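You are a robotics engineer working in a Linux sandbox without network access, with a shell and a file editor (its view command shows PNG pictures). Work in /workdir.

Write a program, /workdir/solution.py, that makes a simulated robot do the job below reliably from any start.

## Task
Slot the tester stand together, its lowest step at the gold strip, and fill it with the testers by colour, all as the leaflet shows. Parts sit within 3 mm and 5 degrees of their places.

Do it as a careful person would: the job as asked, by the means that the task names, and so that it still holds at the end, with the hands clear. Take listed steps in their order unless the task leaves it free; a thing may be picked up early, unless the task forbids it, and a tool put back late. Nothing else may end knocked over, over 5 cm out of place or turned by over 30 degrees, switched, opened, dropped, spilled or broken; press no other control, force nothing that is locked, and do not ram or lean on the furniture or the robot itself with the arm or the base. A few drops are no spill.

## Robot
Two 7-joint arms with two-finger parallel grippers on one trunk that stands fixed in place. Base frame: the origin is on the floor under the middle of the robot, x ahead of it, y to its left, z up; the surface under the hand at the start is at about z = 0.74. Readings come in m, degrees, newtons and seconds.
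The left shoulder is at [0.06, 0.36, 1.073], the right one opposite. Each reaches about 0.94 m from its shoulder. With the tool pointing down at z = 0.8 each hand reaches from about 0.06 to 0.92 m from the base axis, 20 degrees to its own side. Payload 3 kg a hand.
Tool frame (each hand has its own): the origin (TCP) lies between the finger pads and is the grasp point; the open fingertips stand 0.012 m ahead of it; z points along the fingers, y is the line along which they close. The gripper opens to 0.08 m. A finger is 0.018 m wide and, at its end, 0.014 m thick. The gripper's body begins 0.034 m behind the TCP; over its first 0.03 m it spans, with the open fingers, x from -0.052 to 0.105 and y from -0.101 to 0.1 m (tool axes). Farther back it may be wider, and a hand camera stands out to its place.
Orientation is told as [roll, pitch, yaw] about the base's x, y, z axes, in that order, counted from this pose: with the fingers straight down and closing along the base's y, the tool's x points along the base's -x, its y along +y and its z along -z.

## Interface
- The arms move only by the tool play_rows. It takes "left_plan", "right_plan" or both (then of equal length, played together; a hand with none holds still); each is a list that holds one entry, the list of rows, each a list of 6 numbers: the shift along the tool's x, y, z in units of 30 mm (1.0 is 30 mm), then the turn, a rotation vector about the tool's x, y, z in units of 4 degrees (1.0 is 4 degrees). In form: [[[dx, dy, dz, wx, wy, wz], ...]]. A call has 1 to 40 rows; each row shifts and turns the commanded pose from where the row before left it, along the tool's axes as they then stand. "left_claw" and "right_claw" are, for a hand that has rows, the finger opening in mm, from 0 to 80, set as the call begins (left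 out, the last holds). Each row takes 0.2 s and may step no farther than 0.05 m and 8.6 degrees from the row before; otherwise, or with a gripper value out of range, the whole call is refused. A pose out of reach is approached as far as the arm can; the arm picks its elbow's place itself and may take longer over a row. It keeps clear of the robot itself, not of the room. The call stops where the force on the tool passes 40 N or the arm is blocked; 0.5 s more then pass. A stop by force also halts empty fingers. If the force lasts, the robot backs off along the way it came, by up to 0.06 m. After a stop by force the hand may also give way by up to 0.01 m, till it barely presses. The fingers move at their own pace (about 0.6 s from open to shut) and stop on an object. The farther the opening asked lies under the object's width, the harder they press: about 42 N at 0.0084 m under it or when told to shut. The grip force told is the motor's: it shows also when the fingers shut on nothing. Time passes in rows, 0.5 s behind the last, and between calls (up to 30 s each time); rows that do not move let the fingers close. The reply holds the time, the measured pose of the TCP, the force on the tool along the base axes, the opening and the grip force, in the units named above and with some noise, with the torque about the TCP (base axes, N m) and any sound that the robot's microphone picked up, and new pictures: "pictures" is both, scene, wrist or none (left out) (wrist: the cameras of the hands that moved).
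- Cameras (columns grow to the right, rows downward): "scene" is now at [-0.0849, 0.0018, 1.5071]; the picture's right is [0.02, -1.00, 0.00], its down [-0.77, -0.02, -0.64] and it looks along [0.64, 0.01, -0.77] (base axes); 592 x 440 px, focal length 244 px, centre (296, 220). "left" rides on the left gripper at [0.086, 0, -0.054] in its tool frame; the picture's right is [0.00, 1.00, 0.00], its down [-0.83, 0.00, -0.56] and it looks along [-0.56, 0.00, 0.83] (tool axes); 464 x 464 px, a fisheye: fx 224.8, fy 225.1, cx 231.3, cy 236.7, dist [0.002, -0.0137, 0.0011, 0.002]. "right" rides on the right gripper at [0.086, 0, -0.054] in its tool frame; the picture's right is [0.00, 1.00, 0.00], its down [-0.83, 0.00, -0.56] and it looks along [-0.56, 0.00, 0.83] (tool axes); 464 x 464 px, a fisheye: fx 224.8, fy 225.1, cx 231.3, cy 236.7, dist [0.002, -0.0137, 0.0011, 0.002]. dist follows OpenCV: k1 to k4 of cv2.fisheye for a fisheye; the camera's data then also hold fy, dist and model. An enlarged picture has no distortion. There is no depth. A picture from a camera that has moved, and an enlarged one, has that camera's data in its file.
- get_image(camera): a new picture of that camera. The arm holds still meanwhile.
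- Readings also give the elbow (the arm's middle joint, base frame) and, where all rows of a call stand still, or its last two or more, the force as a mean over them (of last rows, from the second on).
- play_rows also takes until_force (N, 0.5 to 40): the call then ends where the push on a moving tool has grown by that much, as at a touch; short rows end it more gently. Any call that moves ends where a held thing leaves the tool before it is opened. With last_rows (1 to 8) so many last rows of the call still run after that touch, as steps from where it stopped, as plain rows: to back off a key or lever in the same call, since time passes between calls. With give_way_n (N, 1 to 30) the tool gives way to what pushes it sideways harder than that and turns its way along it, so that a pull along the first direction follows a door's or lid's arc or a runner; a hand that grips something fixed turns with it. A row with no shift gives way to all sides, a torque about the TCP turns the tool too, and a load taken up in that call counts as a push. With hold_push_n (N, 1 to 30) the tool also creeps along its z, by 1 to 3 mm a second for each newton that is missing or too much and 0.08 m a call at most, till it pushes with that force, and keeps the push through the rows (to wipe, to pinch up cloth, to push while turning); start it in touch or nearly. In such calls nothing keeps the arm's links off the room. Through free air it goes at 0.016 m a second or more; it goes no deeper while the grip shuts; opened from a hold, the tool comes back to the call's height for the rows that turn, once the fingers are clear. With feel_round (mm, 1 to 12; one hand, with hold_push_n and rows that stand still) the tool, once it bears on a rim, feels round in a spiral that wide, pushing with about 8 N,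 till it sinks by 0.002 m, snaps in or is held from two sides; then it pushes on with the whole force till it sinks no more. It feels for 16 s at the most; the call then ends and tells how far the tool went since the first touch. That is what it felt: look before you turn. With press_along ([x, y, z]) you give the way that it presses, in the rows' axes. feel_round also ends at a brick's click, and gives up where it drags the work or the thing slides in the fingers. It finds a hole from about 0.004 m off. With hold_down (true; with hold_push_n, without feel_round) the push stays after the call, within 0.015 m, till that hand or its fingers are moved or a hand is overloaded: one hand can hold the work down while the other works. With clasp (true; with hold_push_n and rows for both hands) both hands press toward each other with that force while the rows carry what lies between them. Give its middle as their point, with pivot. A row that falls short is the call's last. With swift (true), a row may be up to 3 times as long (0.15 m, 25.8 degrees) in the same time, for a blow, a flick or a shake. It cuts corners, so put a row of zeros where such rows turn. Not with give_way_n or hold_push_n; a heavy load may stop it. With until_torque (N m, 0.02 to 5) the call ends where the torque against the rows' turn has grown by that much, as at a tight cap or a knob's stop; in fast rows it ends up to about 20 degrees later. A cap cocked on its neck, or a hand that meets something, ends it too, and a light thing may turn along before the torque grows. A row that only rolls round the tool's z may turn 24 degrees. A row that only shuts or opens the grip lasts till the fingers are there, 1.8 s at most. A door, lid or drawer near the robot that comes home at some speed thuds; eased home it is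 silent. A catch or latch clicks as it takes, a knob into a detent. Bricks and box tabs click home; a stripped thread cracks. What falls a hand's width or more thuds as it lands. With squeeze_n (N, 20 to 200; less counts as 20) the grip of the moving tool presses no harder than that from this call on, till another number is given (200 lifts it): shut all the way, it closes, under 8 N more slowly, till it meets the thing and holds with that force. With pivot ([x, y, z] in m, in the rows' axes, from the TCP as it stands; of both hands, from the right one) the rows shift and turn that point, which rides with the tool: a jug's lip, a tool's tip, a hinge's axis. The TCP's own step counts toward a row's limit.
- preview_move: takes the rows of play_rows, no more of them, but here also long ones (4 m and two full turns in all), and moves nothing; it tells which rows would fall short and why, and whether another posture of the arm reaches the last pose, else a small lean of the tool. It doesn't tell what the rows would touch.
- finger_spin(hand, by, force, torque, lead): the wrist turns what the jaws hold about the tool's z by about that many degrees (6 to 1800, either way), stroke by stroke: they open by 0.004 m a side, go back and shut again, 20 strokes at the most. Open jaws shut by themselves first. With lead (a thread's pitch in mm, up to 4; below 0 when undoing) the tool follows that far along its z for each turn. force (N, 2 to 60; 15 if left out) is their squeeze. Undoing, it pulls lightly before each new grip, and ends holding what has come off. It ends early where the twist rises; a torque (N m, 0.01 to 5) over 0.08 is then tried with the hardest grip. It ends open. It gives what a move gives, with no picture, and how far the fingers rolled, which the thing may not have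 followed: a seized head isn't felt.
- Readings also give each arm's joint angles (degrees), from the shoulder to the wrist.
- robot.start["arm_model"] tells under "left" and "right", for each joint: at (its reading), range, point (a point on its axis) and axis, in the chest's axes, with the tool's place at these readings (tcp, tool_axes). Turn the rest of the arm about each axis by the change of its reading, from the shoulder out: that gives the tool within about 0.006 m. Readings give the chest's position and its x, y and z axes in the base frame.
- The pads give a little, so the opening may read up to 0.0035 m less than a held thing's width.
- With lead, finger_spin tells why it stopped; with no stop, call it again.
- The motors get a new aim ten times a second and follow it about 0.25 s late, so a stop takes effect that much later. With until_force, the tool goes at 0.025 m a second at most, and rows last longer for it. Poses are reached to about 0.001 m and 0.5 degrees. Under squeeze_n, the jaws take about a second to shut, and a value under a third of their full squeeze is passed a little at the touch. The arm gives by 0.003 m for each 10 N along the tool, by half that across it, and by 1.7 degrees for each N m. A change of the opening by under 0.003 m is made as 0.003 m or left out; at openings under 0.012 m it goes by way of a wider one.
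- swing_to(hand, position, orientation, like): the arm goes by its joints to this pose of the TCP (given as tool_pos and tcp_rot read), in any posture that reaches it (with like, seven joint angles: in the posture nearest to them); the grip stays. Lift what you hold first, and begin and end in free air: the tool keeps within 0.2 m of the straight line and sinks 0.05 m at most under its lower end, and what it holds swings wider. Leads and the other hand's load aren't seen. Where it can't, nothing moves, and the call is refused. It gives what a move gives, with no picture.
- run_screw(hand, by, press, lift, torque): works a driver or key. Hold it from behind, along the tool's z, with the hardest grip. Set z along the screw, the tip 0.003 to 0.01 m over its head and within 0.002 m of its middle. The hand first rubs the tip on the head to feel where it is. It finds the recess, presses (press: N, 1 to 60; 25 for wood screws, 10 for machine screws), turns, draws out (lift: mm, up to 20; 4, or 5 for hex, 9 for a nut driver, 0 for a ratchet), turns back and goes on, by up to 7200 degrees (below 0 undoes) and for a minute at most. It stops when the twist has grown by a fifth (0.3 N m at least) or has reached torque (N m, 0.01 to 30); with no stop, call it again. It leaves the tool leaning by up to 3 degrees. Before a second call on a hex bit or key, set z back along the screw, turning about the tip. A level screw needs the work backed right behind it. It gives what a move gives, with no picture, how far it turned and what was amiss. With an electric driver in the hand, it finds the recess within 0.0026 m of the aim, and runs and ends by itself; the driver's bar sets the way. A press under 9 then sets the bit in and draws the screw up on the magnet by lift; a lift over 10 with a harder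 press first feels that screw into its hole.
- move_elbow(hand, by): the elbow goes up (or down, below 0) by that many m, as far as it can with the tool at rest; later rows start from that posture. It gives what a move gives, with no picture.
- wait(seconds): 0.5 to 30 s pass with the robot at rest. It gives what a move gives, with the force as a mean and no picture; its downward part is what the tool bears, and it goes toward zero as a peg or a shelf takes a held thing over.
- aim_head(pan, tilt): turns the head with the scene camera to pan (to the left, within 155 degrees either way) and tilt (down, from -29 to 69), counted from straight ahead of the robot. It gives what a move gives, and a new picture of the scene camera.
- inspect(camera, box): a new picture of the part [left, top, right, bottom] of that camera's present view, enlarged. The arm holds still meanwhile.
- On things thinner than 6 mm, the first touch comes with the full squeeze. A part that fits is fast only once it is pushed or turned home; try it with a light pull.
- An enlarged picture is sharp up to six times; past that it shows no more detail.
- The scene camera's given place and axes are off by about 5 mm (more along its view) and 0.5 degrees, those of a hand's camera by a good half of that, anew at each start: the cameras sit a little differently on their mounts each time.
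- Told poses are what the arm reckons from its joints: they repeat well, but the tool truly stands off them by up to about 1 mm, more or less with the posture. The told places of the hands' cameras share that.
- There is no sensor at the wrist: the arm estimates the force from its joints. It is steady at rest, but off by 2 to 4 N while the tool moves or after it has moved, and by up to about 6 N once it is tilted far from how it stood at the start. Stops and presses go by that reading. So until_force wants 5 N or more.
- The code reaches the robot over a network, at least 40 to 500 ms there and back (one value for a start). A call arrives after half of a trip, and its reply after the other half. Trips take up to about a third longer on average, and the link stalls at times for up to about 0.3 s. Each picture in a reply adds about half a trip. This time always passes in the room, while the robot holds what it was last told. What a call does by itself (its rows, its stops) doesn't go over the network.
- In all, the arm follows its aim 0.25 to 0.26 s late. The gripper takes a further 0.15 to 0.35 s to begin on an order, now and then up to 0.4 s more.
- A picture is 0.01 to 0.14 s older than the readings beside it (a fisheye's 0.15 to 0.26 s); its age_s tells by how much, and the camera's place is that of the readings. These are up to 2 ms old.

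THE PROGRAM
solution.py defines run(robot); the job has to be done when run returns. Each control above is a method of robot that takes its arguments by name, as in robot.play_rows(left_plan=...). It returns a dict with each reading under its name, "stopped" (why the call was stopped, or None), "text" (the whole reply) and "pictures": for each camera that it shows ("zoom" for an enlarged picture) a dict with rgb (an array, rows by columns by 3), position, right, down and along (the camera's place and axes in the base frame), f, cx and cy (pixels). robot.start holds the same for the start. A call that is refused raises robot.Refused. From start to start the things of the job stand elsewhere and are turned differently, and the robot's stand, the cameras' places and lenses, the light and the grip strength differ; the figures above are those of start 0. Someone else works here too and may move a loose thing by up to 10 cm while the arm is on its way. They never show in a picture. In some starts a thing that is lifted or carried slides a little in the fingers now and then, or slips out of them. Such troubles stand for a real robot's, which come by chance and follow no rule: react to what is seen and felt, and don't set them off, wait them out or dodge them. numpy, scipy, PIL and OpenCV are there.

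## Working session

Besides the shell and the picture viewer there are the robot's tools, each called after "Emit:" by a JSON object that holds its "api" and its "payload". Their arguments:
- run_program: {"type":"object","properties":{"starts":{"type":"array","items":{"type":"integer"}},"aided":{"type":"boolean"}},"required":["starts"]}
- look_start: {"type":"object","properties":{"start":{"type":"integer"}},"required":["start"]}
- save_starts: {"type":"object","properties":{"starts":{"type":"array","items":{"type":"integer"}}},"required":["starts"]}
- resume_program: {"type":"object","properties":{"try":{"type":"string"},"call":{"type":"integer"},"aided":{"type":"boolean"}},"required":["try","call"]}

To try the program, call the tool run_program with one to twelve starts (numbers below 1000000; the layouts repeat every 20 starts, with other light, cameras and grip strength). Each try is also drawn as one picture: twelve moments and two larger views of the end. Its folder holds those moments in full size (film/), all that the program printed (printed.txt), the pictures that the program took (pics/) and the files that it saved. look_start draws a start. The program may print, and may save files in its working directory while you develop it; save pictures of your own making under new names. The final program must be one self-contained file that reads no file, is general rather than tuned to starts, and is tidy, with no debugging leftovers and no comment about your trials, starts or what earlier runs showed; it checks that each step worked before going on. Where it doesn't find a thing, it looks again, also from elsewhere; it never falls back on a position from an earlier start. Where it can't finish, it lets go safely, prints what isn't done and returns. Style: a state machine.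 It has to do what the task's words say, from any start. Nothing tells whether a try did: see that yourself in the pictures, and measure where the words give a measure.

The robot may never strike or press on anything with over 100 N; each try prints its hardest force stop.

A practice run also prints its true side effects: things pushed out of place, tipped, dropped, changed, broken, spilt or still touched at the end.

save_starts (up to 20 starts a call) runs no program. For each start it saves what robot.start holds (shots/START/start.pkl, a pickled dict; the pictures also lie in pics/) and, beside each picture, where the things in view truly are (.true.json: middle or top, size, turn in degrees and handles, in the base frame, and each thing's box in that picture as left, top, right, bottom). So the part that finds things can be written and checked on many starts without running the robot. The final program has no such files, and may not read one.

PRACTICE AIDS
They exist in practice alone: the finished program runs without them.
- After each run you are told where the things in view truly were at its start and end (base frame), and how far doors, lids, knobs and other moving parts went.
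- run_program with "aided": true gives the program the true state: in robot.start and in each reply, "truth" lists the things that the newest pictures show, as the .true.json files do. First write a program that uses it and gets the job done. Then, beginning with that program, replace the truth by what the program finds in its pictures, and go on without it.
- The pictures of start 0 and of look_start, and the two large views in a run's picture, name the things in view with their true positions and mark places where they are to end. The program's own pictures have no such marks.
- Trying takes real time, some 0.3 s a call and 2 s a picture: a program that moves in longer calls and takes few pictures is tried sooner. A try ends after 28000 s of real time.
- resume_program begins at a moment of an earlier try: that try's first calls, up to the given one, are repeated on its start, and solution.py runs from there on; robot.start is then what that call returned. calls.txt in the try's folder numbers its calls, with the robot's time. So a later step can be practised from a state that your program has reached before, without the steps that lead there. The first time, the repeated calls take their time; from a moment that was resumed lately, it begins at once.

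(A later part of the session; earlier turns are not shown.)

```bash
cd /workdir && cat src/60_planning.py src/30_kinematics.py
```

```text
# ---------------------------------------------------------------------------------------------------
# Planning: which arm, which grip, which way
# ---------------------------------------------------------------------------------------------------

LEAST_ROOM = 5.0    # degrees to a joint's end
LEAST_GAP = 3.0     # between the hand and what it must not touch; less for a thing that is hard to get at
RULED_OUT = -99.0
HOOK = tool_pose((1.7, 0, -4.7), 0, -35) @ shift(9, 0, -12)  # the open fingertips with their edges in a slot
SEAT_TURNS = {0: 0.0, 12: 0.15, -12: 0.15, 24: 0.4, -24: 0.4}  # a tester goes in with the camera toward the gold strip


def spread(points, poses):
    return points @ poses[:, :3, :3].transpose(0, 2, 1) + poses[:, None, :3, 3]


@dataclass
class Plan:
    """One thing's way: the arm takes it, turned by turn, with the grip, and sets it at the goal."""
    thing: Thing
    arm: Arm
    grip: Grip
    turn: float
    goal: np.ndarray = None  # on the plinth if seating, else in the base frame
    seating: bool = False

    @property
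    def pick(self):
        return self.thing.pose @ turn(z=self.turn) @ self.grip.tool


class Planner:
    def __init__(self, world, arms):
        self.world, self.arms = world, arms

    def room(self, arm, poses):
        """The joints' room at each pose and on the way down to it, and the postures there."""
        poses = np.array(poses)
        joints, room = arm.chain.solve(np.concatenate([poses, raised(poses, 120)]))
        return room.reshape(2, -1).min(0), joints[:len(poses)]

    def rate(self, arm, poses, opening, solids, failures=0):
        """How well the arm can work at each pose, from 0 to 2; far below 0 where it can't."""
        room, joints = self.room(arm, poses)
        merits, reached = np.full(len(room), RULED_OUT), room > LEAST_ROOM
        if reached.any():
            solids = solids + [other.chain.upper_arm for other in self.arms if other is not arm]
            skins = spread(hand_skin(opening), np.array(poses)[reached])
            gaps = np.minimum(clearance(skins, solids), clearance(arm.chain.limbs(joints[reached]), solids) - Chain.LIMB_RADIUS)
            across = np.maximum(-np.array(poses)[reached, 1, 3] * np.sign(arm.chain.shoulder[1]) - 80, 0)
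            merit = np.minimum(room[reached], 30) / 30 + np.minimum(gaps, 15) / 15 - across / 250
            clear = (gaps > max(0, LEAST_GAP - failures / 2)) & (skins[..., 2].min(1) > TABLE_Z + 1)
            merits[reached] = np.where(clear, merit, RULED_OUT)
        return merits

    def seat_goals(self, thing):
        """The poses on the plinth in which a thing may be seated, with their costs."""
        if thing.is_round:
            return [(thing.seat @ turn(z=90 + yaw), cost) for yaw, cost in SEAT_TURNS.items()]
        return [(thing.seat @ turn(z=yaw), yaw / 600) for yaw in thing.turns]

    def plan(self, thing, arms, goals, seating=False, ignoring=()):
        """The best plan that brings a thing to one of the goals, or None."""
        solids = self.world.solids([thing, *ignoring, *self.world.held()])
        base = self.world.plinth.pose if seating else np.eye(4)
        best, best_merit = None, RULED_OUT / 2
        for arm in arms:
            for grip in [grip for grip in thing.grips if grip.lying == thing.is_lying]:
                picks = [thing.pose @ turn(z=yaw) @ grip.tool for yaw in thing.turns]
                takes = self.rate(arm, picks, grip.opening, solids, thing.failures)
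                takes -= [angle_between(arm.aim, pick) / 500 for pick in picks]
                takes -= [sum(0.3 * (1 + (tried is grip and abs(yaw - turned) < 40)) for by, tried, turned in thing.bad_tries if by is arm)
                          for yaw in thing.turns]
                puts = np.zeros(1)
                if goals and takes.max() > RULED_OUT / 2:
                    puts = self.rate(arm, [base @ goal @ grip.tool for goal, _ in goals], grip.release, solids)
                    puts -= [cost for _, cost in goals]
                merit = takes.max() + puts.max() - grip.cost - distance(arm.aim, picks[0]) / 3000
                if merit > best_merit:
                    goal = goals[puts.argmax()][0] if goals else None
                    best, best_merit = Plan(thing, arm, grip, thing.turns[takes.argmax()], goal, seating), merit
        return best

    def plan_seating(self, thing, arms, ignoring=()):
        return self.plan(thing, arms, self.seat_goals(thing), True, ignoring)

    def plan_held(self, thing, goals, seating):
        """The best way to set a thing at one of the goals as it sits in the fingers, or None."""
        arm, grip = thing.parent, thing.grip
        base = self.world.plinth.pose if seating else np.eye(4)
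        poses = [base @ goal @ inverse(thing.local) for goal, _ in goals]
        merits = self.rate(arm, poses, grip.release, self.world.solids(self.world.held())) - [cost for _, cost in goals]
        return Plan(thing, arm, grip, 0, goals[merits.argmax()][0], seating) if merits.max() > RULED_OUT / 2 else None

    def is_clear(self, plan):
        solids = self.world.solids([plan.thing])
        return self.rate(plan.arm, [plan.pick], plan.grip.opening, solids, plan.thing.failures)[0] > RULED_OUT

    def hand_space(self, plan):
        """Points on the hand where the plan takes its thing, and where it seats it."""
        poses = [plan.pick] + ([self.world.plinth.pose @ plan.goal @ plan.grip.tool] if plan.seating else [])
        return spread(hand_skin(plan.grip.opening), np.array(poses)).reshape(-1, 3)

    def seating_room(self, thing, arm, bases):
        """The joints' room for seating a thing with the arm, at each pose of the plinth."""
        goals, grips = [goal for goal, _ in self.seat_goals(thing)], thing.grips
        if thing.is_round:
            goals, grips = goals[:1], grips[:1]
        elif thing.local is not None and thing.parent not in self.arms:
            grips = [grip for grip in grips
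                     if self.room(arm, [thing.pose @ turn(z=yaw) @ grip.tool for yaw in thing.turns])[0].max() > LEAST_ROOM]
        if not grips:
            return np.full(len(bases), RULED_OUT)
        poses = [base @ goal @ grip.tool for base in bases for goal in goals for grip in grips]
        return self.room(arm, poses)[0].reshape(len(bases), -1).max(1)

    def can_seat(self, thing, arm):
        """Whether the arm can work at the thing's seat, once no loose tester is in the way."""
        world, grips = self.world, [grip for grip in thing.grips if not grip.lying]
        poses = [world.plinth.pose @ goal @ grip.tool for goal, _ in self.seat_goals(thing) for grip in grips]
        return self.rate(arm, poses, grips[0].release, world.solids([thing, *world.loose_testers(), *world.held()])).max() > RULED_OUT

    def spare_goals(self, thing, keep_clear=()):
        """Free places from where an arm can seat the thing later, with their costs."""
        world, foot = self.world, thing.shape.skin[:, 2].min()
        solids = world.solids([thing])
        spots = [shift(*spot, TABLE_Z) for spot in grid(np.arange(320, 720, 25), np.arange(-450, 451, 25))]
        footprint = thing.shape.skin[::6] * (1 + thing.is_lying, 1 + thing.is_lying, 0) + (0, 0, 15)
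        skins = spread(footprint, np.array(spots))
        gaps = clearance(skins, solids)
        if len(keep_clear):
            gaps = np.minimum(gaps, cKDTree(keep_clear[:, :2]).query(skins[..., :2])[0].min(1))
        takers = [arm for arm in self.arms if self.can_seat(thing, arm)] or self.arms
        costs = [min(distance(spot, frame(arm.chain.shoulder)) for arm in takers) for spot in spots]
        costs = np.maximum(np.array(costs) - 700, 0) / 50 - np.minimum(gaps, 70) / 40
        costs += [np.interp(distance(spot, thing.pose), (0, 60, 800), (2, 0, 1)) for spot in spots]
        best = [i for i in np.argsort(costs) if gaps[i] > 22 and world.on_table(skins[i, ::4], 20)][:40]
        yaws = (0, 90, 180, 270) if thing.is_round else (0, 180)
        goals = [(raised(spots[i], -foot) @ turn(z=yaw), costs[i]) for i in best for yaw in yaws]
        if thing in world.racked:  # a board stands safest in its own slot
            slot = world.rack.pose @ RACK_SLOTS[world.racked.index(thing)][1]
            goals += [(slot @ turn(z=yaw), -10.0) for yaw in thing.turns]
        if thing.fallen:  # one that can't be stood up yet is laid with its top toward the robot
            goals += [(spots[i] @ turn(z=yaw) @ thing.fallen.rest, costs[i] + 3) for i in best for yaw in (150, 180, 210)]
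        return goals

    def plinth_way(self, goal, hook=None):
        """Points that the plinth covers on its way to a pose, with the hand that draws it by the hook."""
        start, points = self.world.plinth.pose, slab(-135, 135, -112, 112, -14, 15)
        poses = [shift(*(share * (goal - start)[:3, 3])) @ start for share in np.linspace(0, 1, 8)]
        if hook is not None:
            points = np.r_[points, apply(hook, hand_skin(80))]
        return spread(points, np.array(poses)).reshape(-1, 3)

    def workplace(self):
        """The nearest pose to which the plinth can be drawn so that all the seats are in reach; None if it is there."""
        world = self.world
        fixed = world.solids([world.plinth, *world.children(world.plinth), *world.testers])
        offsets = sorted(grid(np.arange(-300, 101, 20), np.arange(-160, 161, 20)), key=np.linalg.norm)
        bases = [shift(*offset) @ world.plinth.pose for offset in offsets]
        least = min(12.0, clearance(self.plinth_way(bases[0]), fixed) - 2)
        bases = bases[:1] + [base for base in bases[1:] if world.on_table(apply(base, border(135, 112, 0)[::5]), 5)
                             and clearance(self.plinth_way(base), fixed) > least]
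        best, best_room = None, RULED_OUT
        for batch in [bases[:1]] + [bases[k:k + 25] for k in range(1, len(bases), 25)]:
            rooms = np.min([np.max([self.seating_room(thing, arm, batch) for arm in self.arms], 0)
                            for thing in world.waiting()], 0)
            for base, room in zip(batch, rooms):
                if room > best_room + 1:
                    best, best_room = base, room
                if room > (LEAST_ROOM + 4 if base is bases[0] else LEAST_ROOM + 12):
                    return None if base is bases[0] else base
        return None if best is bases[0] else best

    def plan_drag(self, goal, arms):
        """The arm and the tool's pose on the plinth for drawing it to a pose by one of its slots, or two Nones."""
        plinth = self.world.plinth
        y = 5 + np.copysign(23, (inverse(plinth.pose) @ goal)[1, 3])  # a finger lies against the slot's leading end
        hooks = np.array([shift(x, y) @ turn(z=yaw) @ HOOK for x in (-CHEEK_X, CHEEK_X) for yaw in (0, 180)])
        for ignoring in ((), self.world.loose_testers()):
            solids = self.world.solids([plinth, *ignoring])
            merits = np.array([sum(self.rate(arm, base @ hooks, 80, solids) for base in (plinth.pose, goal)) for arm in arms])
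            arm, hook = np.unravel_index(merits.argmax(), merits.shape)
            if merits.max() > RULED_OUT / 2:
                return arms[arm], hooks[hook]
        return None, None

    def viewpoint(self, arm, point, yaw, height):
        """A pose within reach from which the hand's camera, turned by yaw from the arm's bearing, sees the point."""
        way = np.array(point[:2]) - arm.chain.shoulder[:2]
        yaw = np.degrees(np.arctan2(way[1], way[0])) + yaw * (1 if arm.side == "right" else -1)
        spots = [point[:2] - unit(way) * back for back in range(0, 400, 20)]
        poses = [tool_pose((*spot, TABLE_Z + height), yaw, -10) @ shift(x=-25) for spot in spots]
        return poses[int(np.argmax(np.minimum(self.rate(arm, poses, 80, self.world.solids()), 1.4)))]

    def route(self, arm, goal):
        """The lowest clear way over to the goal: the pose to rise to, and for each swing its poses and last posture."""
        held = self.world.children(arm)
        skin = np.concatenate([hand_skin(round(arm.gap))[::3]] + [apply(thing.local, thing.shape.skin) for thing in held])
        solids = self.world.solids(held)
        for other in self.arms:
            if other is not arm:
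                solids += other.solids
        shares = np.linspace(0, 1, 25)
        best, best_gap = None, -np.inf
        for stations in self.ways(arm, goal):
            joints = np.concatenate([a + shares[:, None] * (b - a) for (_, a), (_, b) in zip(stations, stations[1:])])
            tools = arm.chain.forward(joints)[0]
            skins = spread(skin, tools)
            gaps = np.minimum(clearance(skins, solids), skins[..., 2].min(1) - TABLE_Z)
            gaps = np.minimum(gaps, clearance(arm.chain.limbs(joints), solids) - Chain.LIMB_RADIUS + 10)
            gap = (gaps - np.interp(np.linspace(0, 1, len(gaps)), (0, 0.2, 0.8, 1), (18, 35, 35, 18))).min()
            if gap > best_gap:
                best, best_gap = (stations, joints, tools), gap
            if gap > 0:
                break
        stations, joints, tools = best
        swings = []
        for first, (end, last) in zip(range(0, len(tools), 25), stations[1:]):
            leg = tools[first:first + 25, :3, 3]
            strays = np.linalg.norm(leg - leg[0] - shares[:, None] * (leg[-1] - leg[0]), axis=1).max() > 150
            if strays or leg[:, 2].min() < min(leg[0, 2], leg[-1, 2]) - 35:
                swings.append((tools[first + 3:first + 13:3], joints[first + 12]))
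                first += 12
            swings.append(([*tools[first + 3:first - first % 25 + 24:3], end], last))
        return stations[0][0], swings

    def ways(self, arm, goal):
        """Ever higher ways to the goal, straight or by way of the arm's own side, as lists of (pose, posture)."""
        heights = np.arange(min(arm.aim[2, 3], goal[2, 3]) // 25 * 25, 1250, 25)
        columns = []
        for pose, guess in ((arm.aim, arm.joints), (goal, None)):
            poses = [raised(pose, max(0, height - pose[2, 3])) for height in heights]
            joints, room = arm.chain.solve(poses, guess)
            highest = np.maximum.accumulate(np.where(room > 2, np.arange(len(poses)), 0))
            columns.append([(poses[k], joints[k]) for k in highest])
        for height, start, end in zip(heights, *columns):
            yield [start, end]
            if height > 1050:
                hub = frame((420, 0.5 * arm.chain.shoulder[1], height), end[0][:3, :3])
                joints, room = arm.chain.solve([hub], end[1])
                if room[0] > 2:
                    yield [start, (hub, joints[0]), end]

# ---------------------------------------------------------------------------------------------------
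# The hand and the arm as geometry
# ---------------------------------------------------------------------------------------------------

DOWN = turn(y=180)  # the tool with its fingers straight down, closing along y, its camera toward -x
PALM = [box(-18, 18, -101, 101, -105, -34), box(-52, -18, -17, 17, -81, -45)]
CAMERA_AND_WRIST = [box(75, 110, -13, 13, -81, -47), box(18, 85, -13, 13, -102, -72), cylinder(90, -150, -108)]


def fingers(opening):
    return [box(-9, 9, side * opening / 2, side * (opening / 2 + thickness), *span)
            for side in (-1, 1) for thickness, span in ((14.5, (-12, 12)), (21, (-22, -12)), (26, (-34, -22)))]


@cache
def hand_skin(opening):
    return np.concatenate([solid.skin(7) for solid in fingers(opening)] + [solid.skin(12) for solid in PALM + CAMERA_AND_WRIST])


def tool_pose(position, yaw=0.0, lean=0.0):
    """The tool pointing down, turned by yaw, with the hand leaning toward its camera's side."""
    return shift(*position) @ turn(z=yaw) @ turn(y=-lean) @ DOWN


class Chain:
    """An arm's joints; works on many postures at once."""
    LIMB_RADIUS = 68

    def __init__(self, model, chest):
        self.rest = np.array(model["at"], float)
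        self.axes = unit(model["axis"]) @ chest[:3, :3].T
        self.points = apply(chest, np.array(model["point"]) * 1000)
        self.low, self.high = np.array(model["range"], float).T
        axes = Rotation.from_matrix(np.array(model["tool_axes"]).T).as_matrix()
        self.tool = chest @ frame(np.array(model["tcp"]) * 1000, axes)
        self.shoulder = self.points[0]
        self.upper_arm = cylinder(165, -90, 340).moved(frame(self.shoulder))  # the room that the robot keeps free round it

    def forward(self, joints):
        """The tool's poses, and each joint's axis and point."""
        pose = np.tile(np.eye(4), (len(joints), 1, 1))
        axes, points = [], []
        for axis, point, angle in zip(self.axes, self.points, np.radians(joints - self.rest).T):
            axes.append(pose[:, :3, :3] @ axis)
            points.append(pose[:, :3, :3] @ point + pose[:, :3, 3])
            step = np.tile(np.eye(4), (len(joints), 1, 1))
            step[:, :3, :3] = Rotation.from_rotvec(angle[:, None] * axis).as_matrix()
            step[:, :3, 3] = point - step[:, :3, :3] @ point
            pose = pose @ step
        return pose @ self.tool, np.stack(axes, 1), np.stack(points, 1)

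    def limbs(self, joints):
        """The middles of balls that fill the forearm and the wrist."""
        _, _, points = self.forward(joints)
        return points[:, 3, None] + (points[:, 4] - points[:, 3])[:, None] * np.linspace(0, 1, 7)[:, None]

    def first_guess(self, poses):
        """Elbow-up postures that face the poses, with the last joint turned to suit them."""
        offset = poses[:, :3, 3] - 200 * poses[:, :3, 2] - self.shoulder
        joints = np.tile([0.0, 25, 0, 95, 0, 60, 0], (len(poses), 1))
        joints[:, 0] = np.degrees(np.arctan2(offset[:, 1], offset[:, 0])) * np.sign(self.axes[0, 2])
        tools, axes, _ = self.forward(joints)
        across = np.cross(tools[:, :3, 1], poses[:, :3, 1])
        roll = np.degrees(np.arctan2((across * axes[:, 6]).sum(1), (tools[:, :3, 1] * poses[:, :3, 1]).sum(1)))
        middle = (self.low[6] + self.high[6]) / 2
        joints[:, 6] = (roll - middle + 180) % 360 - 180 + middle
        return joints

    def solve(self, poses, guess=None):
        """Postures for the poses, upright or near the guess, and the room left to the joints' ends (below 0 if out of reach)."""
        poses = np.asarray(poses)
        joints = self.first_guess(poses) if guess is None else np.array(np.broadcast_to(guess, (len(poses), 7)))
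        low = np.maximum(self.low, [-180, -180, -180, 30, -180, -180, -360])
        upright = np.array([0, 0, 0.25, 0, 0.05, 0, 0]) * (guess is None)
        for step in range(30):
            tools, axes, points = self.forward(joints)
            twist = Rotation.from_matrix(poses[:, :3, :3] @ tools[:, :3, :3].transpose(0, 2, 1)).as_rotvec()
            error = np.c_[(poses[:, :3, 3] - tools[:, :3, 3]) / 300, twist]
            jacobian = np.concatenate([np.cross(axes, tools[:, None, :3, 3] - points) / 300, axes], 2)
            solver = jacobian @ np.linalg.inv(jacobian.transpose(0, 2, 1) @ jacobian + 0.002 * np.eye(6))
            crowding = np.maximum(low + 25 - joints, 0) - np.maximum(joints + 25 - self.high, 0)
            wish = np.radians(0.8 * crowding - upright * joints)[..., None] * (step < 24)
            change = wish + solver @ (error[..., None] - jacobian.transpose(0, 2, 1) @ wish)
            joints += np.clip(np.degrees(change[..., 0]), -20, 20)
        room = np.minimum(joints - low, self.high - joints).min(1)
        return joints, np.where(np.abs(error).max(1) < 0.003, room, -99.0)
```

```bash
cd /workdir && cat src/40_arms.py src/25_finding.py; cat dev/sum.sh dev/lg.sh dev/resume.sh
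```

```text
# ---------------------------------------------------------------------------------------------------
# Driving the robot
# ---------------------------------------------------------------------------------------------------

class Stopped(Exception):
    """A move that should have been free met something, or lost what it carried."""


class Link:
    """The robot's controls, and its latest readings."""

    def __init__(self, robot):
        self.robot, self.reply = robot, robot.start

    def call(self, control, **arguments):
        self.reply = getattr(self.robot, control)(**arguments)
        return self.reply

    def close_up(self, camera, whole, points, hand=()):
        """The part of a camera's whole view that shows the points, enlarged."""
        pixels = np.clip(whole.pixels(points), 0, whole.size)
        reply = self.robot.inspect(camera=camera, box=[int(value) for value in (*pixels.min(0), *pixels.max(0))])
        return View(reply["pictures"]["zoom"], inverse(whole.told) @ whole.pose, hand)


class Arm:
    """One arm: its readings, its moves, its camera and what it holds."""

    def __init__(self, link, side):
        start = link.robot.start
        chest = frame(np.array(start["chest position"]) * 1000, np.array(start["chest axes"]).T)
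        self.link, self.side = link, side
        self.chain = Chain(start["arm_model"][side], chest)
        self.aim = self.pose
        self.camera_correction = np.eye(4)

    def reading(self, name):
        return np.array(self.link.reply[f"{self.side}_{name}"], float)

    @property
    def pose(self):
        axes = Rotation.from_euler("xyz", self.reading("tcp_rot"), degrees=True).as_matrix()
        return frame(self.reading("tool_pos") * 1000, axes) @ DOWN

    @property
    def joints(self):
        return self.reading("joint angles")

    @property
    def gap(self):
        return float(self.reading("finger_gap")) * 1000

    @property
    def is_empty(self):
        """Whether the fingers have shut on nothing."""
        return self.gap < 2

    @property
    def solids(self):
        """The hand and the forearm."""
        limbs = [Solid(frame(middle), np.full(3, 50.0)) for middle in self.chain.limbs(self.joints[None])[0]]
        return moved(fingers(self.gap) + PALM + CAMERA_AND_WRIST, self.pose) + limbs

    def play(self, rows, opening=None, **options):
        """Play rows of changes in mm and degrees; tells whether they ran to their end."""
        if opening is not None:
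            options[f"{self.side}_claw"] = float(opening)
        rows = (np.array(rows) / (30, 30, 30, 4, 4, 4)).tolist()
        return not self.link.call("play_rows", **{f"{self.side}_plan": [rows]}, **options)["stopped"]

    def glide(self, *poses, step=45, rest=0, **options):
        """Go through the poses in straight lines; with until_force, tells whether the tool met nothing."""
        rows, here = [], self.aim
        for pose in poses:
            change = change_of(inverse(here) @ pose)
            count = int(max(np.linalg.norm(change[:3]) / step, np.linalg.norm(change[3:]) / 8)) + 1
            stations = [nudge(change * k / count) for k in range(count + 1)]
            rows += [change_of(inverse(a) @ b) for a, b in zip(stations, stations[1:])]
            here = pose
        rows += [np.zeros(6)] * rest
        through = all(self.play(rows[k:k + 40], **options) for k in range(0, len(rows), 40))
        self.note_arrival(here)
        if not through and "until_force" not in options:
            raise Stopped(self.link.reply["stopped"])
        return through

    def set_fingers(self, opening):
        self.play([np.zeros(6)], opening)

    def feel_for_pocket(self):
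        """Push down lightly and feel round till the held thing sinks in."""
        self.play([np.zeros(6)] * 3, hold_push_n=10, feel_round=3, press_along=(-self.aim[2, :3]).tolist())
        self.aim = self.pose

    def drag(self, way, push):
        """Press the fingertips on what they touch, and draw it along the way (x, y) in short steps."""
        goal = self.pose[:2, 3] + way
        for _ in range(int(np.linalg.norm(way) / 8) + 12):
            force, left = self.reading("contact_force")[2], goal - self.pose[:2, 3]
            if np.linalg.norm(left) < 3:
                break
            along = unit(left) * min(np.linalg.norm(left), 8) * (force > 0.7 * push)
            step = np.r_[along, np.clip((force - push) / 3.5, -5, 2)]
            self.aim = shift(*step) @ self.aim
            if not self.play([np.r_[step @ self.aim[:3, :3] / 3, 0, 0, 0]] * 3):
                raise Stopped(self.link.reply["stopped"])
        self.glide(raised(self.pose, 3), raised(self.pose, 20), step=6)

    def swing(self, poses, joints):
        """Go by the joints to the last of the poses, in free air; through them in rows if the robot finds no way."""
        end = poses[-1]
        angles = Rotation.from_matrix((end @ inverse(DOWN))[:3, :3]).as_euler("xyz", degrees=True)
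        try:
            self.link.call("swing_to", hand=self.side, position=(end[:3, 3] / 1000).tolist(),
                           orientation=angles.tolist(), like=np.array(joints).tolist())
            self.note_arrival(end)
        except self.link.robot.Refused:
            self.glide(*poses)
        if self.link.reply["stopped"] or distance(self.pose, end) > 10:
            raise Stopped(self.link.reply["stopped"])

    def note_arrival(self, pose):
        """Rows go on from the pose last commanded, unless the tool was kept from it."""
        miss = change_of(inverse(pose) @ self.pose)
        self.aim = pose if np.linalg.norm(miss[:3]) < 1.5 and np.linalg.norm(miss[3:]) < 0.8 else self.pose

    def look(self, *poses, **options):
        """Go through the poses, come to rest and take a picture."""
        self.glide(*poses, rest=2, pictures="wrist", **options)
        return View(self.link.reply["pictures"][self.side], self.camera_correction,
                    moved(fingers(self.gap) + PALM, self.pose))

# ---------------------------------------------------------------------------------------------------
# Finding things, by colour first
# ---------------------------------------------------------------------------------------------------

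CELL = 4.0


@dataclass
class Looks:
    """How a thing shows on the table: patches of (materials, weight, points) that count for or against it."""
    shape: Shape
    rest: np.ndarray  # the shape's pose over its spot on the table
    yaws: range
    patches: list

    def __post_init__(self):
        self.patches = [(names.split(), weight, np.array(points, float)) for names, weight, points in self.patches]

    def matches(self, view, area, count):
        """The spots within the area, a convex outline, where the patches suit a picture best."""
        rim = int(max(np.hypot(*points[:, :2].T).max() for _, _, points in self.patches) / CELL) + 2
        xs, ys = (np.arange(low - rim * CELL, high + rim * CELL, CELL) for low, high in zip(area.min(0), area.max(0)))
        rows, columns = len(xs) - 2 * rim, len(ys) - 2 * rim
        scores = np.zeros((len(self.yaws), rows, columns), np.float32)
        for materials, weight, points in self.patches:
            for z in np.unique(points[:, 2]):
                pixels = view.pixels(grid(xs, ys, [TABLE_Z + z])).reshape(len(xs), len(ys), 2)
                layer = sample(view.share(materials), pixels) * np.float32(weight / len(points))
                for score, yaw in zip(scores, self.yaws):
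                    for i, j in (apply(turn(z=yaw), points[points[:, 2] == z])[:, :2] / CELL).round().astype(int) + rim:
                        score += layer[i:i + rows, j:j + columns]
        inside = cv2.fillConvexPoly(np.zeros_like(scores[0]), ((area - area.min(0))[:, ::-1] / CELL).astype(np.int32), 1)
        best, best_yaw = scores.max(0) * inside, scores.argmax(0)
        for _ in range(count):
            i, j = np.unravel_index(best.argmax(), best.shape)
            if best[i, j] > 0.2:
                yield shift(xs[i + rim], ys[j + rim], TABLE_Z) @ turn(z=self.yaws[best_yaw[i, j]])
            cv2.circle(best, (int(j), int(i)), int(30 / CELL), -1, -1)

    def score(self, views, spot, blockers):
        """How well the patches suit all the pictures, leaving out what is hidden."""
        total = 0.0
        for materials, weight, points in self.patches:
            points = apply(spot, points)
            shares = np.concatenate([sample(view.share(materials), view.pixels(points)[None])[0][view.shows(points, blockers)]
                                     for view in views])
            total += weight * shares.sum() / max(len(shares), 0.5 * len(points))
        return total

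    def find(self, views, blockers, area, count=3):
        """All likely places, the best first, as (merit, pose); none of them overlaps a blocker."""
        spots, found = [spot for view in views for spot in self.matches(view, area, count)], []
        scored = sorted(((self.score(views, spot, blockers), spot) for spot in spots), key=lambda item: -item[0])
        for score, spot in scored:
            skin = apply(spot @ self.rest, self.shape.skin)
            known = any(np.linalg.norm((spot @ self.rest - pose)[:3, 3]) < 20 for _, pose in found)
            if score > 0.25 and not known and np.mean(clearance(skin[:, None], blockers) < 1) < 0.15:
                fit = fit_pose(self.shape, views, spot @ self.rest, (5, 5, 0, 0, 0, 2.5 * (len(self.yaws) > 1)), blockers,
                               pivot=inverse(self.rest))
                found.append((score * fit.quality * min(1, 0.4 + fit.shown), fit.pose))
        return sorted(found, key=lambda item: -item[0])


def border(x, y, z):
    points = slab(-x, x, -y, y, z)
    return points[(np.abs(points[:, :2]) > (x - 1, y - 1)).any(1)]


def rings(radius, heights, count=6):
    return [(*point, z) for z in heights for point in circle(radius, count)]


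def shelf_looks(shape):
    rails = np.r_[slab(-120, 120, -22, -22, 12, 16), slab(-120, 120, 22, 22, 12, 16), slab(-100, 100, 0, 0, 12)]
    return Looks(shape, np.eye(4), range(-90, 90, 4), [("wood yellow", 1, rails), ("wood yellow", -0.7, border(134, 36, 12))])


def tester_looks(shape, materials):
    if shape is POT:
        inside, around = rings(13, (20, 40)) + rings(5, (40,)), rings(34, (20, 40), 10)
    else:
        inside, around = rings(7, (8, 48)) + rings(2, (76, 83)), rings(27, (8, 48, 83), 8)
    return Looks(shape, np.eye(4), range(1), [(materials, 1.2, inside), (materials, -1, around)])


def lying_looks(shape, materials):
    """A tester on its side, its top toward +x. A label may hide the colour of its lower half."""
    radius, half = shape.radius, shape.height / 2
    if shape is POT:
        top, body = grid([10, 14, 18], [-10, 0, 10], [radius]), grid([-16, -8], [-10, 0, 10], [radius])
    else:
        top, body = grid([31, 35, 39], [-2, 2], [radius]), grid([-39, 3], [-7, 0, 7], [radius])
    around = np.r_[grid([-half, 0, half], [-radius - 14, radius + 14], [radius]), grid([-half - 14, half + 14], [0], [radius])]
    patches = [(materials, 0.6, top), (materials + " white" * (shape is POT), 0.6, body), (materials, -1, around)]
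    return Looks(shape, shift(-half, 0, radius) @ turn(y=90), range(0, 360, 8), patches)


def loaded_rack():
    shape = Shape().add(RACK, np.eye(4))
    for part, slot in RACK_SLOTS:
        shape.add(part, slot)
    return shape


PLINTH_LOOKS = Looks(PLINTH, shift(z=26), range(-180, 180, 5), [
    ("walnut brown", 0.7, slab(-125, 125, -85, 102, 26, 30)), ("walnut brown", -0.6, border(150, 127, 26)),
    ("yellow wood orange", 0.4, slab(-80, 80, -105, -105, 26))])
RACK_LOOKS = Looks(loaded_rack(), shift(z=20), range(-180, 180, 5), [
    ("sign black", 0.6, grid(range(-115, 116, 23), [-75], [35, 60, 108])),
    ("rack wood walnut", 0.5, slab(-125, 125, -50, 85, 20, 30)), ("table shade", -0.5, border(127, 87, 20)),
    ("sign black", -0.6, grid([-140, 140], [-75], [35, 60, 108]))])
LEAFLET_LOOKS = Looks(LEAFLET, np.eye(4), range(-30, 31, 5), [
    ("white grey", 0.6, apply(LEAFLET_FACE, np.r_[grid([0], range(-200, 201, 25), [8]), grid([0], [-205, 205], [30, 60, 90])])),
    ("white grey", -0.6, slab(-14, -14, -200, 200, 0)), ("table shade", 0.2, grid([-10, 10, 30], [-235, 235], [0])),
    ("table shade", -1, apply(LEAFLET_FACE, grid([0], range(-200, 201, 40), [30, 90]))),
    ("walnut brown wood rack sign", 0.5, apply(LEAFLET_FACE, grid([0], range(-180, -39, 20), [45, 60, 75])))])


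def shelf_kind(views, pose):
    """The shelf whose pockets suit the pictures best."""
    def quality(pockets, radius):
        rims = Shape()
        for x in pockets:
            rims.rim(circle(radius, 32, (x, 0)), 12)
        return fit_pose(rims, views, pose, (1, 1, 0, 0, 0, 0), jumps=0).quality

    return POT_SHELF if quality(POT_POCKETS, 21) > quality(BOTTLE_POCKETS, 14.85) else BOTTLE_SHELF


def table_outline(view):
    """The convex outline of the table's top; seen at two levels, so that its side faces are left out."""
    xs, ys = np.arange(100, 1100, CELL), np.arange(-850, 850, CELL)
    levels = [grid(xs, ys, [z]).reshape(len(xs), len(ys), 3) for z in (TABLE_Z, TABLE_Z - 30)]
    outlines = []
    for points in levels:
        blue = sample(view.share(["table", "shade"]), view.pixels(points)) > 0.6
        wide = cv2.morphologyEx(blue.astype(np.uint8), cv2.MORPH_OPEN, np.ones((9, 9), np.uint8))
        outlines.append(cv2.convexHull(points[wide > 0][:, :2].astype(np.float32)))
    return overlap(*outlines)


def overlap(outline, other):
    """The outline of what two convex outlines have in common."""
    corners = cv2.intersectConvexConvex(np.float32(outline), np.float32(other))[1]
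    return np.float32(outline) if corners is None else corners[:, 0]
#!/bin/bash
# summary of the logs of run NNN
for d in /workdir/runs/$1_*; do echo "== $(basename $d) $(tail -1 $d/log.txt | cut -c1-12)"; grep -E "${2:-SLIDE.*False|SLID |SEATED.*(q 0.[0-4]|h ([4-9]|[0-9][0-9]))|HOLD|STOP the force on the tool passed|left the|STATE (failed|recover|search|draw|set_aside)|REFUSED|Traceback|Error|False *(near)?$|heard|sound|thud}" $d/log.txt | cut -c1-${3:-170} | head -${4:-25}; done
#!/bin/bash
# lg.sh RUN START FROM TO [width]: the log between two calls
awk -v a=$3 -v b=$4 '{n=substr($2,2)+0} n>=a && n<=b' /workdir/runs/$1_start$2/log.txt | sed 's/stops so far: [0-9]*, the hardest at [0-9]* N//; s/  */ /g' | cut -c1-${5:-150}
#!/bin/bash
# usage: resume.sh runs/NNN_startS CALL [extra dev files]  -> builds a solution.py that goes on from that 'choose'
cd /workdir; python3 -c "import sys;print('RESUME=%r'%open('$1/job_%03d.pkl'%$2,'rb').read())" > tmp/resume_state.py; shift; shift; dev/build.sh dev/log.py tmp/resume_state.py "$@"
```

```bash
cd /workdir && dev/lg.sh 030 158 68 119 190; ls runs/030_start158 | head -80
```

```text
111.5 #68 play_ r 1 {'right_claw': 17.0} [639.1 -55.4 835.7] [ -0.2 -11.3 -0.6] F [1.6 0.5 2.6] gap 16.8 
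111.5 #68 STATE check
113.1 #69 play_ r 5 [638.8 -55.3 888.4] [ -0.2 -11.3 -0.6] F [-0.4 1.7 -0.4] gap 16.8 
113.1 #69 LOOK right 69
113.1 #69 fit group17 pr 5.0 d [ 0.2 -0.7 0. -0. 0. -0.1] q 0.84 552 0.6
114.3 #70 play_ l 2 [ 360.3 600. 1130.2] [ 0. -28.2 -72.1] F [ 1.1 1.4 -1.9] gap 80.0 
114.3 #70 LOOK left 70
114.3 #71 SIDE left 71 f 1029
114.3 #71 fit group17 pr 3 d [ 2.5 1. 0.6 -0. -0.2 0.1] q 0.78 1071 1.0
114.3 #71 fit CHEEK pr 1.5 d [-0.1 -0. 0.3 -0. 0. -0. ] q 0.76 519 1.4
114.3 #71 fit CHEEK pr 3 d [-0.1 -0. -6.7 -0. 0. -0. ] q 0.76 519 1.4
114.3 #71 SEATED right cheek q 0.76 h 0.3
114.3 #71 STATE choose
114.3 #71 STATE take header sign right turn 0 grip [0] seating False
115.9 #72 play_ r 1 [638.6 -55.1 900.2] [ -0.2 -11.3 -0.6] F [-0.6 0.6 -1.3] gap 16.8 
118.5 #73 swing r 0 [ 556.6 -313. 899.8] [ -0.1 -20.1 4.3] F [0.8 0.7 0.8] gap 16.8 
120.5 #74 play_ r 3 {'right_claw': 24.0} [ 556.4 -313.3 886.1] [ -0.1 -20.1 4.4] F [-0.3 2. 0.1] gap 23.8 
120.5 #74 LOOK right 74
120.5 #74 fit group3 pr 5.0 d [-0.2 -0.4 0. 0. -0. -0. ] q 0.80 517 1.0
120.5 #74 fit DROPPER pr 5.0 d [ 2.6 0.5 -0. 0. 0. 0. ] q 0.72 80 0.4
120.5 #74 fit POT pr 5.0 d [0. 0. 0. 0. 0. 0.] q 0.00 0 0.0
121.7 #75 play_ r 2 [ 555.4 -314.5 871. ] [ -0.1 -20.1 4.4] F [0.6 1.1 0.9] gap 23.8 
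123.7 #76 play_ r 1 {'until_force': 10} [ 555.5 -314.3 834.9] [ -0.1 -20.1 4.3] F [0. 1.3 3. ] gap 23.8 
124.9 #77 play_ r 1 {'right_claw': 0.0} [ 555.5 -314.5 835. ] [ -0.2 -20.1 4.6] F [0.4 0.5 2.1] gap 5.8 
126.0 #78 play_ r 3 [ 556.2 -314.8 860.1] [ -0.1 -20. 4.3] F [-0.6 1.5 -1.2] gap 5.8 
126.0 #78 STATE choose
126.0 #78 STATE take cross brace left turn 0 grip [0] seating True
127.2 #79 play_ r 2 [ 556.2 -314.6 924.9] [ 0. -20.1 4.3] F [-0.7 -0.1 -0.1] gap 0.0 STOP the held thing left the tool 
127.2 #79 STATE recover
127.2 #79 STATE failed cross brace
127.2 #79 STATE choose
127.2 #79 STATE take cross brace right turn 0 grip [0] seating True
128.6 #80 swing r 0 [ 557.1 -263.8 860. ] [-0.1 -0.1 4.3] F [0.9 1.1 1.2] gap 0.0 
130.4 #81 play_ r 3 {'right_claw': 24.0} [ 556.9 -263.9 859.6] [-0.1 -0.1 4.3] F [0.2 2.1 1.1] gap 24.0 
130.4 #81 LOOK right 81
130.4 #81 fit group2 pr 5.0 d [0.1 0.1 0. 0. 0. 0.2] q 0.77 256 0.8
130.4 #81 fit DROPPER pr 5.0 d [ 3.2 0.1 -0. -0. -0. 0. ] q 0.78 124 0.7
130.4 #81 fit POT pr 5.0 d [ 2.8 0.6 -0. 0. -0. -0. ] q 0.75 48 0.4
131.9 #82 play_ r 3 [ 556.7 -263.2 831.6] [-0.3 0. 4.3] F [-0.3 2.5 3.9] gap 24.0 STOP the force on the tool passed its limit at 40 N (the readings are from after the stop) 
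131.9 #82 STATE recover
131.9 #82 STATE failed cross brace
131.9 #82 STATE choose
131.9 #82 STATE take cross brace right turn 0 grip [2] seating True
133.3 #83 swing r 0 [ 557.4 -263.9 860.5] [-0.2 10.1 4.4] F [1.1 1.4 0. ] gap 24.0 
134.5 #84 play_ r 3 {'right_claw': 24.0} [ 557.3 -264.1 860.1] [-0.2 10.1 4.4] F [ 1.1 0.6 -0.7] gap 24.0 
134.5 #84 LOOK right 84
134.5 #84 fit group2 pr 5.0 d [ 0.1 0. 0. 0. -0. -0. ] q 0.80 245 0.8
134.5 #84 fit DROPPER pr 5.0 d [ 3.1 -0.2 -0. -0. -0. 0. ] q 0.86 184 1.0
134.5 #84 fit POT pr 5.0 d [ 3. 0.9 -0. -0. 0. 0. ] q 0.74 103 0.9
136.1 #85 play_ r 3 [ 557.8 -264.2 832.9] [-0.3 10. 4.4] F [-1.1 0.5 3.1] gap 24.0 STOP the force on the tool passed its limit at 40 N (the readings are from after the stop) 
136.1 #85 STATE recover
136.1 #85 STATE failed cross brace
136.1 #85 STATE choose
136.1 #85 STATE take cross brace right turn 0 grip [0] seating True
137.3 #86 swing r 0 [ 556.7 -264.6 860.2] [-0.2 -0.1 4.9] F [1.3 1.8 0.2] gap 24.0 
138.4 #87 play_ r 3 {'right_claw': 24.0} [ 556.9 -264.1 860.1] [-0.2 0. 4.9] F [0.3 1.2 0.7] gap 24.0 
138.4 #87 LOOK right 87
138.4 #87 fit group2 pr 5.0 d [-0.1 -0.1 0. 0. -0. 0. ] q 0.76 254 0.8
138.4 #87 fit DROPPER pr 5.0 d [ 0.1 0. -0. -0. -0. 0. ] q 0.79 126 0.7
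138.4 #87 fit POT pr 5.0 d [-0.3 -0.4 0. 0. -0. 0. ] q 0.73 51 0.4
140.0 #88 play_ r 3 [ 557.1 -264.6 831.7] [-0.5 0.1 4.8] F [-1. 1. 5.9] gap 24.0 STOP the force on the tool passed its limit at 40 N (the readings are from after the stop) 
140.0 #88 STATE recover
140.0 #88 STATE failed cross brace
140.0 #88 STATE choose
140.0 #88 STATE take cross brace right turn 180 grip [0] seating True
145.1 #89 swing r 0 [ 656.7 -256.5 859.8] [ 0.1 -0.2 -175.3] F [-2. 2.4 1.3] gap 24.0 
146.3 #90 play_ r 3 {'right_claw': 24.0} [ 656.8 -256.4 860. ] [ 0.1 -0.2 -175.4] F [-2. 2.4 1.3] gap 24.0 
146.3 #90 LOOK right 90
146.3 #90 fit group2 pr 5.0 d [ 0.2 0.7 0. 0. 0. -0.1] q 0.80 261 0.9
147.6 #91 play_ r 3 [ 658.3 -255.2 824.9] [ 1.4 0.3 -175.8] F [-5.4 -1.5 27.8] gap 24.0 
148.7 #92 play_ r 2 {'until_force': 10} [ 660.3 -255.3 824.4] [ 2.5 0.7 -176.1] F [0.1 2.1 2.7] gap 24.0 STOP the force on the tool passed its limit at 44 N (the readings are from after the 
149.6 #93 play_ r 1 [ 656.1 -255.6 858.9] [ -0.4 -0.2 -175.4] F [-0.5 3.1 0.9] gap 24.0 
149.6 #93 STATE failed cross brace
149.6 #93 STATE choose
149.6 #93 STATE take cross brace right turn 180 grip [2] seating True
151.0 #94 swing r 0 [ 657.1 -255.2 860.1] [ -0.1 10. -175.4] F [-0.4 0.8 1.5] gap 24.0 
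152.2 #95 play_ r 3 {'right_claw': 24.0} [ 657. -255.3 859.9] [ -0.1 10. -175.4] F [-0.6 0.7 2. ] gap 24.0 
152.2 #95 LOOK right 95
152.2 #95 fit group2 pr 5.0 d [-0.1 -0. 0. 0. 0. 0.1] q 0.83 245 0.8
153.7 #96 play_ r 3 [ 657.1 -255.6 829.5] [ 0.1 9.9 -175.5] F [0.6 0.4 3.2] gap 24.0 STOP the force on the tool passed its limit at 40 N (the readings are from after the stop) 
153.7 #96 STATE recover
153.7 #96 STATE failed cross brace
153.7 #96 STATE choose
153.7 #96 STATE take cross brace right turn 180 grip [0] seating True
155.0 #97 swing r 0 [ 657.1 -255.7 860.1] [ -0.2 0.2 -175.5] F [ 1.5 1.2 -0.2] gap 24.0 
156.2 #98 play_ r 3 {'right_claw': 24.0} [ 657.1 -255.5 859.9] [ -0.2 0.2 -175.5] F [ 1.6 1.2 -0.3] gap 24.0 
156.2 #98 LOOK right 98
156.2 #98 fit group2 pr 5.0 d [ 0.2 -0.1 0. 0. 0. -0.1] q 0.78 259 0.9
157.7 #99 play_ r 3 [ 656.7 -255.1 826.6] [ 0. 0.2 -175.6] F [-1.4 1.4 3.6] gap 24.0 STOP the force on the tool passed its limit at 40 N (the readings are from after the stop) 
157.7 #99 STATE recover
157.7 #99 STATE failed cross brace
157.7 #99 STATE choose
157.7 #99 STATE take cross brace left turn 0 grip [0] seating True
160.3 #100 swing r 0 [ 360.2 -599.8 1130.5] [ 0. -27.9 72. ] F [-0.6 1.4 -1.8] gap 24.0 
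163.3 #101 swing l 0 [ 697.3 318.8 1068.6] [-14. 0.4 -33.3] F [-0.5 1.7 1.5] gap 80.0 
166.2 #102 swing l 0 [ 557.5 -263.7 875.4] [-0.1 -0.2 4.7] F [0.8 0.8 1.4] gap 80.0 
167.4 #103 play_ l 3 {'left_claw': 24.0} [ 556.9 -263.4 859.5] [ 0. -0.1 4.7] F [-0.2 -0.8 0.7] gap 23.8 
167.4 #103 LOOK left 103
167.4 #103 fit group2 pr 5.0 d [-0.9 -2.3 -0. 0. -0. 1.2] q 0.15 271 0.9
167.4 #103 fit group2 pr 16 d [30.1 37.3 0. 0. -0. -5.5] q 0.26 342 0.8
167.4 #103 fit group19 pr 5 d [ 2.9 0.6 0. 0. -0. -2.1] q 0.28 717 0.6
167.4 #103 fit group19 pr 5 d [-7.3 0. -0. -0. -0. -1.8] q 0.12 729 0.7
167.4 #103 fit group19 pr 5 d [ 3.4 6.3 -0. -0. -0. -4.2] q 0.22 665 0.7
167.4 #103 fit group2 pr 20 d [-24.9 -41.6 0. 0. 0. -16.6] q 0.66 320 0.7
167.4 #103 fit group2 pr 20 d [ 7.3 4.4 0. 0. -0. -5.4] q 0.26 342 0.8
167.4 #103 fit group2 pr 20 d [47.2 1.2 0. 0. -0. -5.4] q 0.26 342 0.8
167.4 #103 fit group2 pr 20 d [ 2. 40.7 -0. -0. 0. -5.3] q 0.25 311 0.8
167.4 #103 fit group2 pr 20 d [ 37.6 -11.8 0. 0. 0. -16.6] q 0.66 320 0.7
167.4 #103 fit group2 pr 20 d [ -2.3 -8.6 0. 0. 0. -16.6] q 0.67 320 0.7
167.4 #103 fit group2 pr 20 d [-45.6 43.3 -0. 0. 0. -5.5] q 0.24 347 0.8
167.4 #103 fit group2 pr 20 d [-42.2 3. -0. -0. -0. -5.4] q 0.25 342 0.8
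167.4 #103 fit group2 pr 20 d [-15.4 -28.5 0. 0. -0. -5.4] q 0.26 342 0.8
167.4 #103 fit group2 pr 20 d [ 28.8 -30.7 -0. -0. 0. -5.8] q 0.23 350 0.8
167.4 #103 fit group2 pr 20 d [ 0.9 -24.8 0. -0. -0. -16.5] q 0.23 347 0.9
167.4 #103 fit group2 pr 20 d [21.4 -0.9 -0. -0. 0. -5.4] q 0.22 311 0.8
167.4 #103 fit group2 pr 20 d [28.4 38.7 -0. -0. 0. -5.3] q 0.24 310 0.8
167.4 #103 fit group2 pr 20 d [ -4.8 17.1 0. 0. -0. -16.7] q 0.40 282 0.8
167.4 #103 fit group2 pr 20 d [ 43. -38.8 -0. 0. -0. -14.4] q 0.40 400 0.9
167.4 #103 fit group2 pr 20 d [ 4.4 -25.1 -0. 0. 0. -14.4] q 0.39 400 0.9
167.4 #103 fit group2 pr 20 d [-42.4 -50.8 -0. 0. 0. -13.2] q 0.34 380 0.9
167.4 #103 fit group2 pr 20 d [-47.5 -23.9 -0. 0. -0. -8.5] q 0.22 371 0.8
167.4 #103 fit group2 pr 20 d [0.5 0.1 0. 0. 0. 0. ] q 0.64 319 0.7
167.4 #103 fit group2 pr 20 d [32.3 -0.8 0. 0. 0. -2.9] q 0.66 320 0.7
167.4 #103 fit group2 pr 20 d [-14.1 34. 0. 0. 0. 19.7] q 0.66 320 0.7
167.4 #103 fit DROPPER pr 5.0 d [-0.5 -0.5 -0. -0. -0. 0. ] q 0.77 156 0.8
167.4 #103 fit POT pr 5.0 d [-1.2 -1.7 -0. 0. 0. 0. ] q 0.70 56 0.5
167.4 #103 STATE failed cross brace
167.4 #103 STATE choose
167.4 #103 STATE take cross brace right turn 0 grip [2] seating True
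172.6 #104 play_ l 1 [ 557. -262.9 874.7] [ 0. -0.1 4.7] F [0.1 2. 1.1] gap 23.8 
175.7 #105 swing l 0 [ 697.7 319.1 1068.9] [-13.8 0.5 -32.8] F [0.7 0.7 0.5] gap 23.8 
178.8 #106 swing l 0 [ 359.9 600.2 1130.4] [ -0.1 -28. -72. ] F [0.2 1. 2.6] gap 23.8 
182.9 #107 swing r 0 [ 574.5 -307.4 877.7] [ -1.2 9.3 -12.1] F [0.2 5.2 3.6] gap 27.5 STOP the force on the tool passed its limit at 46 N (the readings are from after the stop) | stopped (ri
182.9 #107 STATE recover
182.9 #107 STATE failed cross brace
182.9 #107 STATE choose
182.9 #107 STATE take cross brace right turn 0 grip [0] seating True
184.4 #108 swing r 0 [ 574.4 -301.5 875.8] [ -1.9 -0.3 -13. ] F [1.7 1.8 0.9] gap 28.8 STOP the force on the tool passed its limit at 46 N (the readings are from after the stop) | stopped (r
184.4 #108 STATE recover
184.4 #108 STATE failed cross brace
184.4 #108 STATE choose
184.4 #108 STATE take cross brace right turn 0 grip [2] seating True
185.6 #109 swing r 0 [ 576.5 -298.9 876.2] [ -1.8 8.4 -12.4] F [ 3.6 -15.3 31.7] gap 35.6 
185.6 #109 STATE recover
185.6 #109 STATE failed cross brace
185.6 #109 STATE choose
185.6 #109 STATE take cross brace left turn 0 grip [1] seating True
189.8 #110 swing r 0 [ 360.4 -600.1 1130.5] [ 0. -27.8 71.9] F [-0.6 0.7 0.2] gap 32.9 
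192.8 #111 swing l 0 [ 713.2 324.8 1064.4] [ -8.1 -1.8 -39.6] F [1.2 0.9 1.6] gap 23.8 
195.6 #112 swing l 0 [ 569. -292.3 875.4] [ 0.1 -12. -12.2] F [-0.5 0.1 1. ] gap 23.8 
196.8 #113 play_ l 3 {'left_claw': 24.0} [ 569.4 -291.9 860.1] [ 0. -12. -12.2] F [-0.2 -0.2 1.4] gap 23.8 
196.8 #113 LOOK left 113
196.8 #113 fit group2 pr 5.0 d [-1. -0.1 0. 0. 0. 0.1] q 0.74 388 0.9
196.8 #113 fit DROPPER pr 5.0 d [-0.4 0.1 -0. -0. -0. 0. ] q 0.63 121 0.7
196.8 #113 fit POT pr 5.0 d [0. 0. 0. 0. 0. 0.] q 0.00 0 0.0
198.2 #114 play_ l 3 [ 568. -299.1 831.5] [ -3.2 -12.4 -12.5] F [-10.7 7.8 29.2] gap 23.8 
199.4 #115 play_ l 2 {'until_force': 10} [ 569.6 -302.2 830.9] [ -5.2 -12.3 -12.4] F [0.1 3.8 6. ] gap 23.8 STOP the force on the tool passed its limit at 45 N (the readings are from after t
200.9 #116 play_ l 1 [ 567. -291.6 859.6] [ 1.2 -12.3 -12. ] F [ 1. -0.4 0.1] gap 23.8 
200.9 #116 STATE failed cross brace
200.9 #116 STATE choose
200.9 #116 STATE finish
201.8 #117 play_ l 1 [ 568.3 -292.3 875.4] [ 1.3 -12.2 -12. ] F [ 0. -0.6 0. ] gap 23.8 
205.4 #118 swing l 0 [ 715. 327.2 1064.9] [ -8.1 -1.4 -39. ] F [-0.3 1.3 -1. ] gap 23.8 
208.2 #119 swing l 0 [ 360. 599.8 1129.8] [ 0.2 -28.2 -72.2] F [-1.1 1.5 1.1] gap 23.8 
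208.2 #119 STATE report
calls.txt
film
film.png
job_019.pkl
job_045.pkl
job_071.pkl
job_078.pkl
job_079.pkl
job_082.pkl
job_085.pkl
job_088.pkl
job_093.pkl
job_096.pkl
job_099.pkl
job_103.pkl
job_107.pkl
job_108.pkl
job_109.pkl
job_116.pkl
log.txt
ov_007.jpg
ov_009.jpg
ov_011.jpg
ov_015.jpg
ov_017.jpg
ov_019.jpg
ov_022.jpg
ov_029.jpg
ov_031.jpg
ov_034.jpg
ov_036.jpg
ov_039.jpg
ov_041.jpg
ov_043.jpg
ov_045.jpg
ov_048.jpg
ov_055.jpg
ov_057.jpg
ov_060.jpg
ov_062.jpg
ov_065.jpg
ov_067.jpg
ov_069.jpg
ov_071.jpg
ov_074.jpg
ov_081.jpg
ov_084.jpg
ov_087.jpg
ov_090.jpg
ov_095.jpg
ov_098.jpg
ov_103.jpg
ov_113.jpg
pics
printed.txt
solution.py
st_007.pkl
st_009.pkl
st_011.pkl
st_015.pkl
st_017.pkl
st_019.pkl
st_022.pkl
st_029.pkl
st_030.pkl
st_034.pkl
st_035.pkl
st_039.pkl
st_040.pkl
st_043.pkl
st_044.pkl
st_048.pkl
st_055.pkl
st_056.pkl
st_060.pkl
st_061.pkl
st_065.pkl
st_066.pkl
st_069.pkl
st_070.pkl
```

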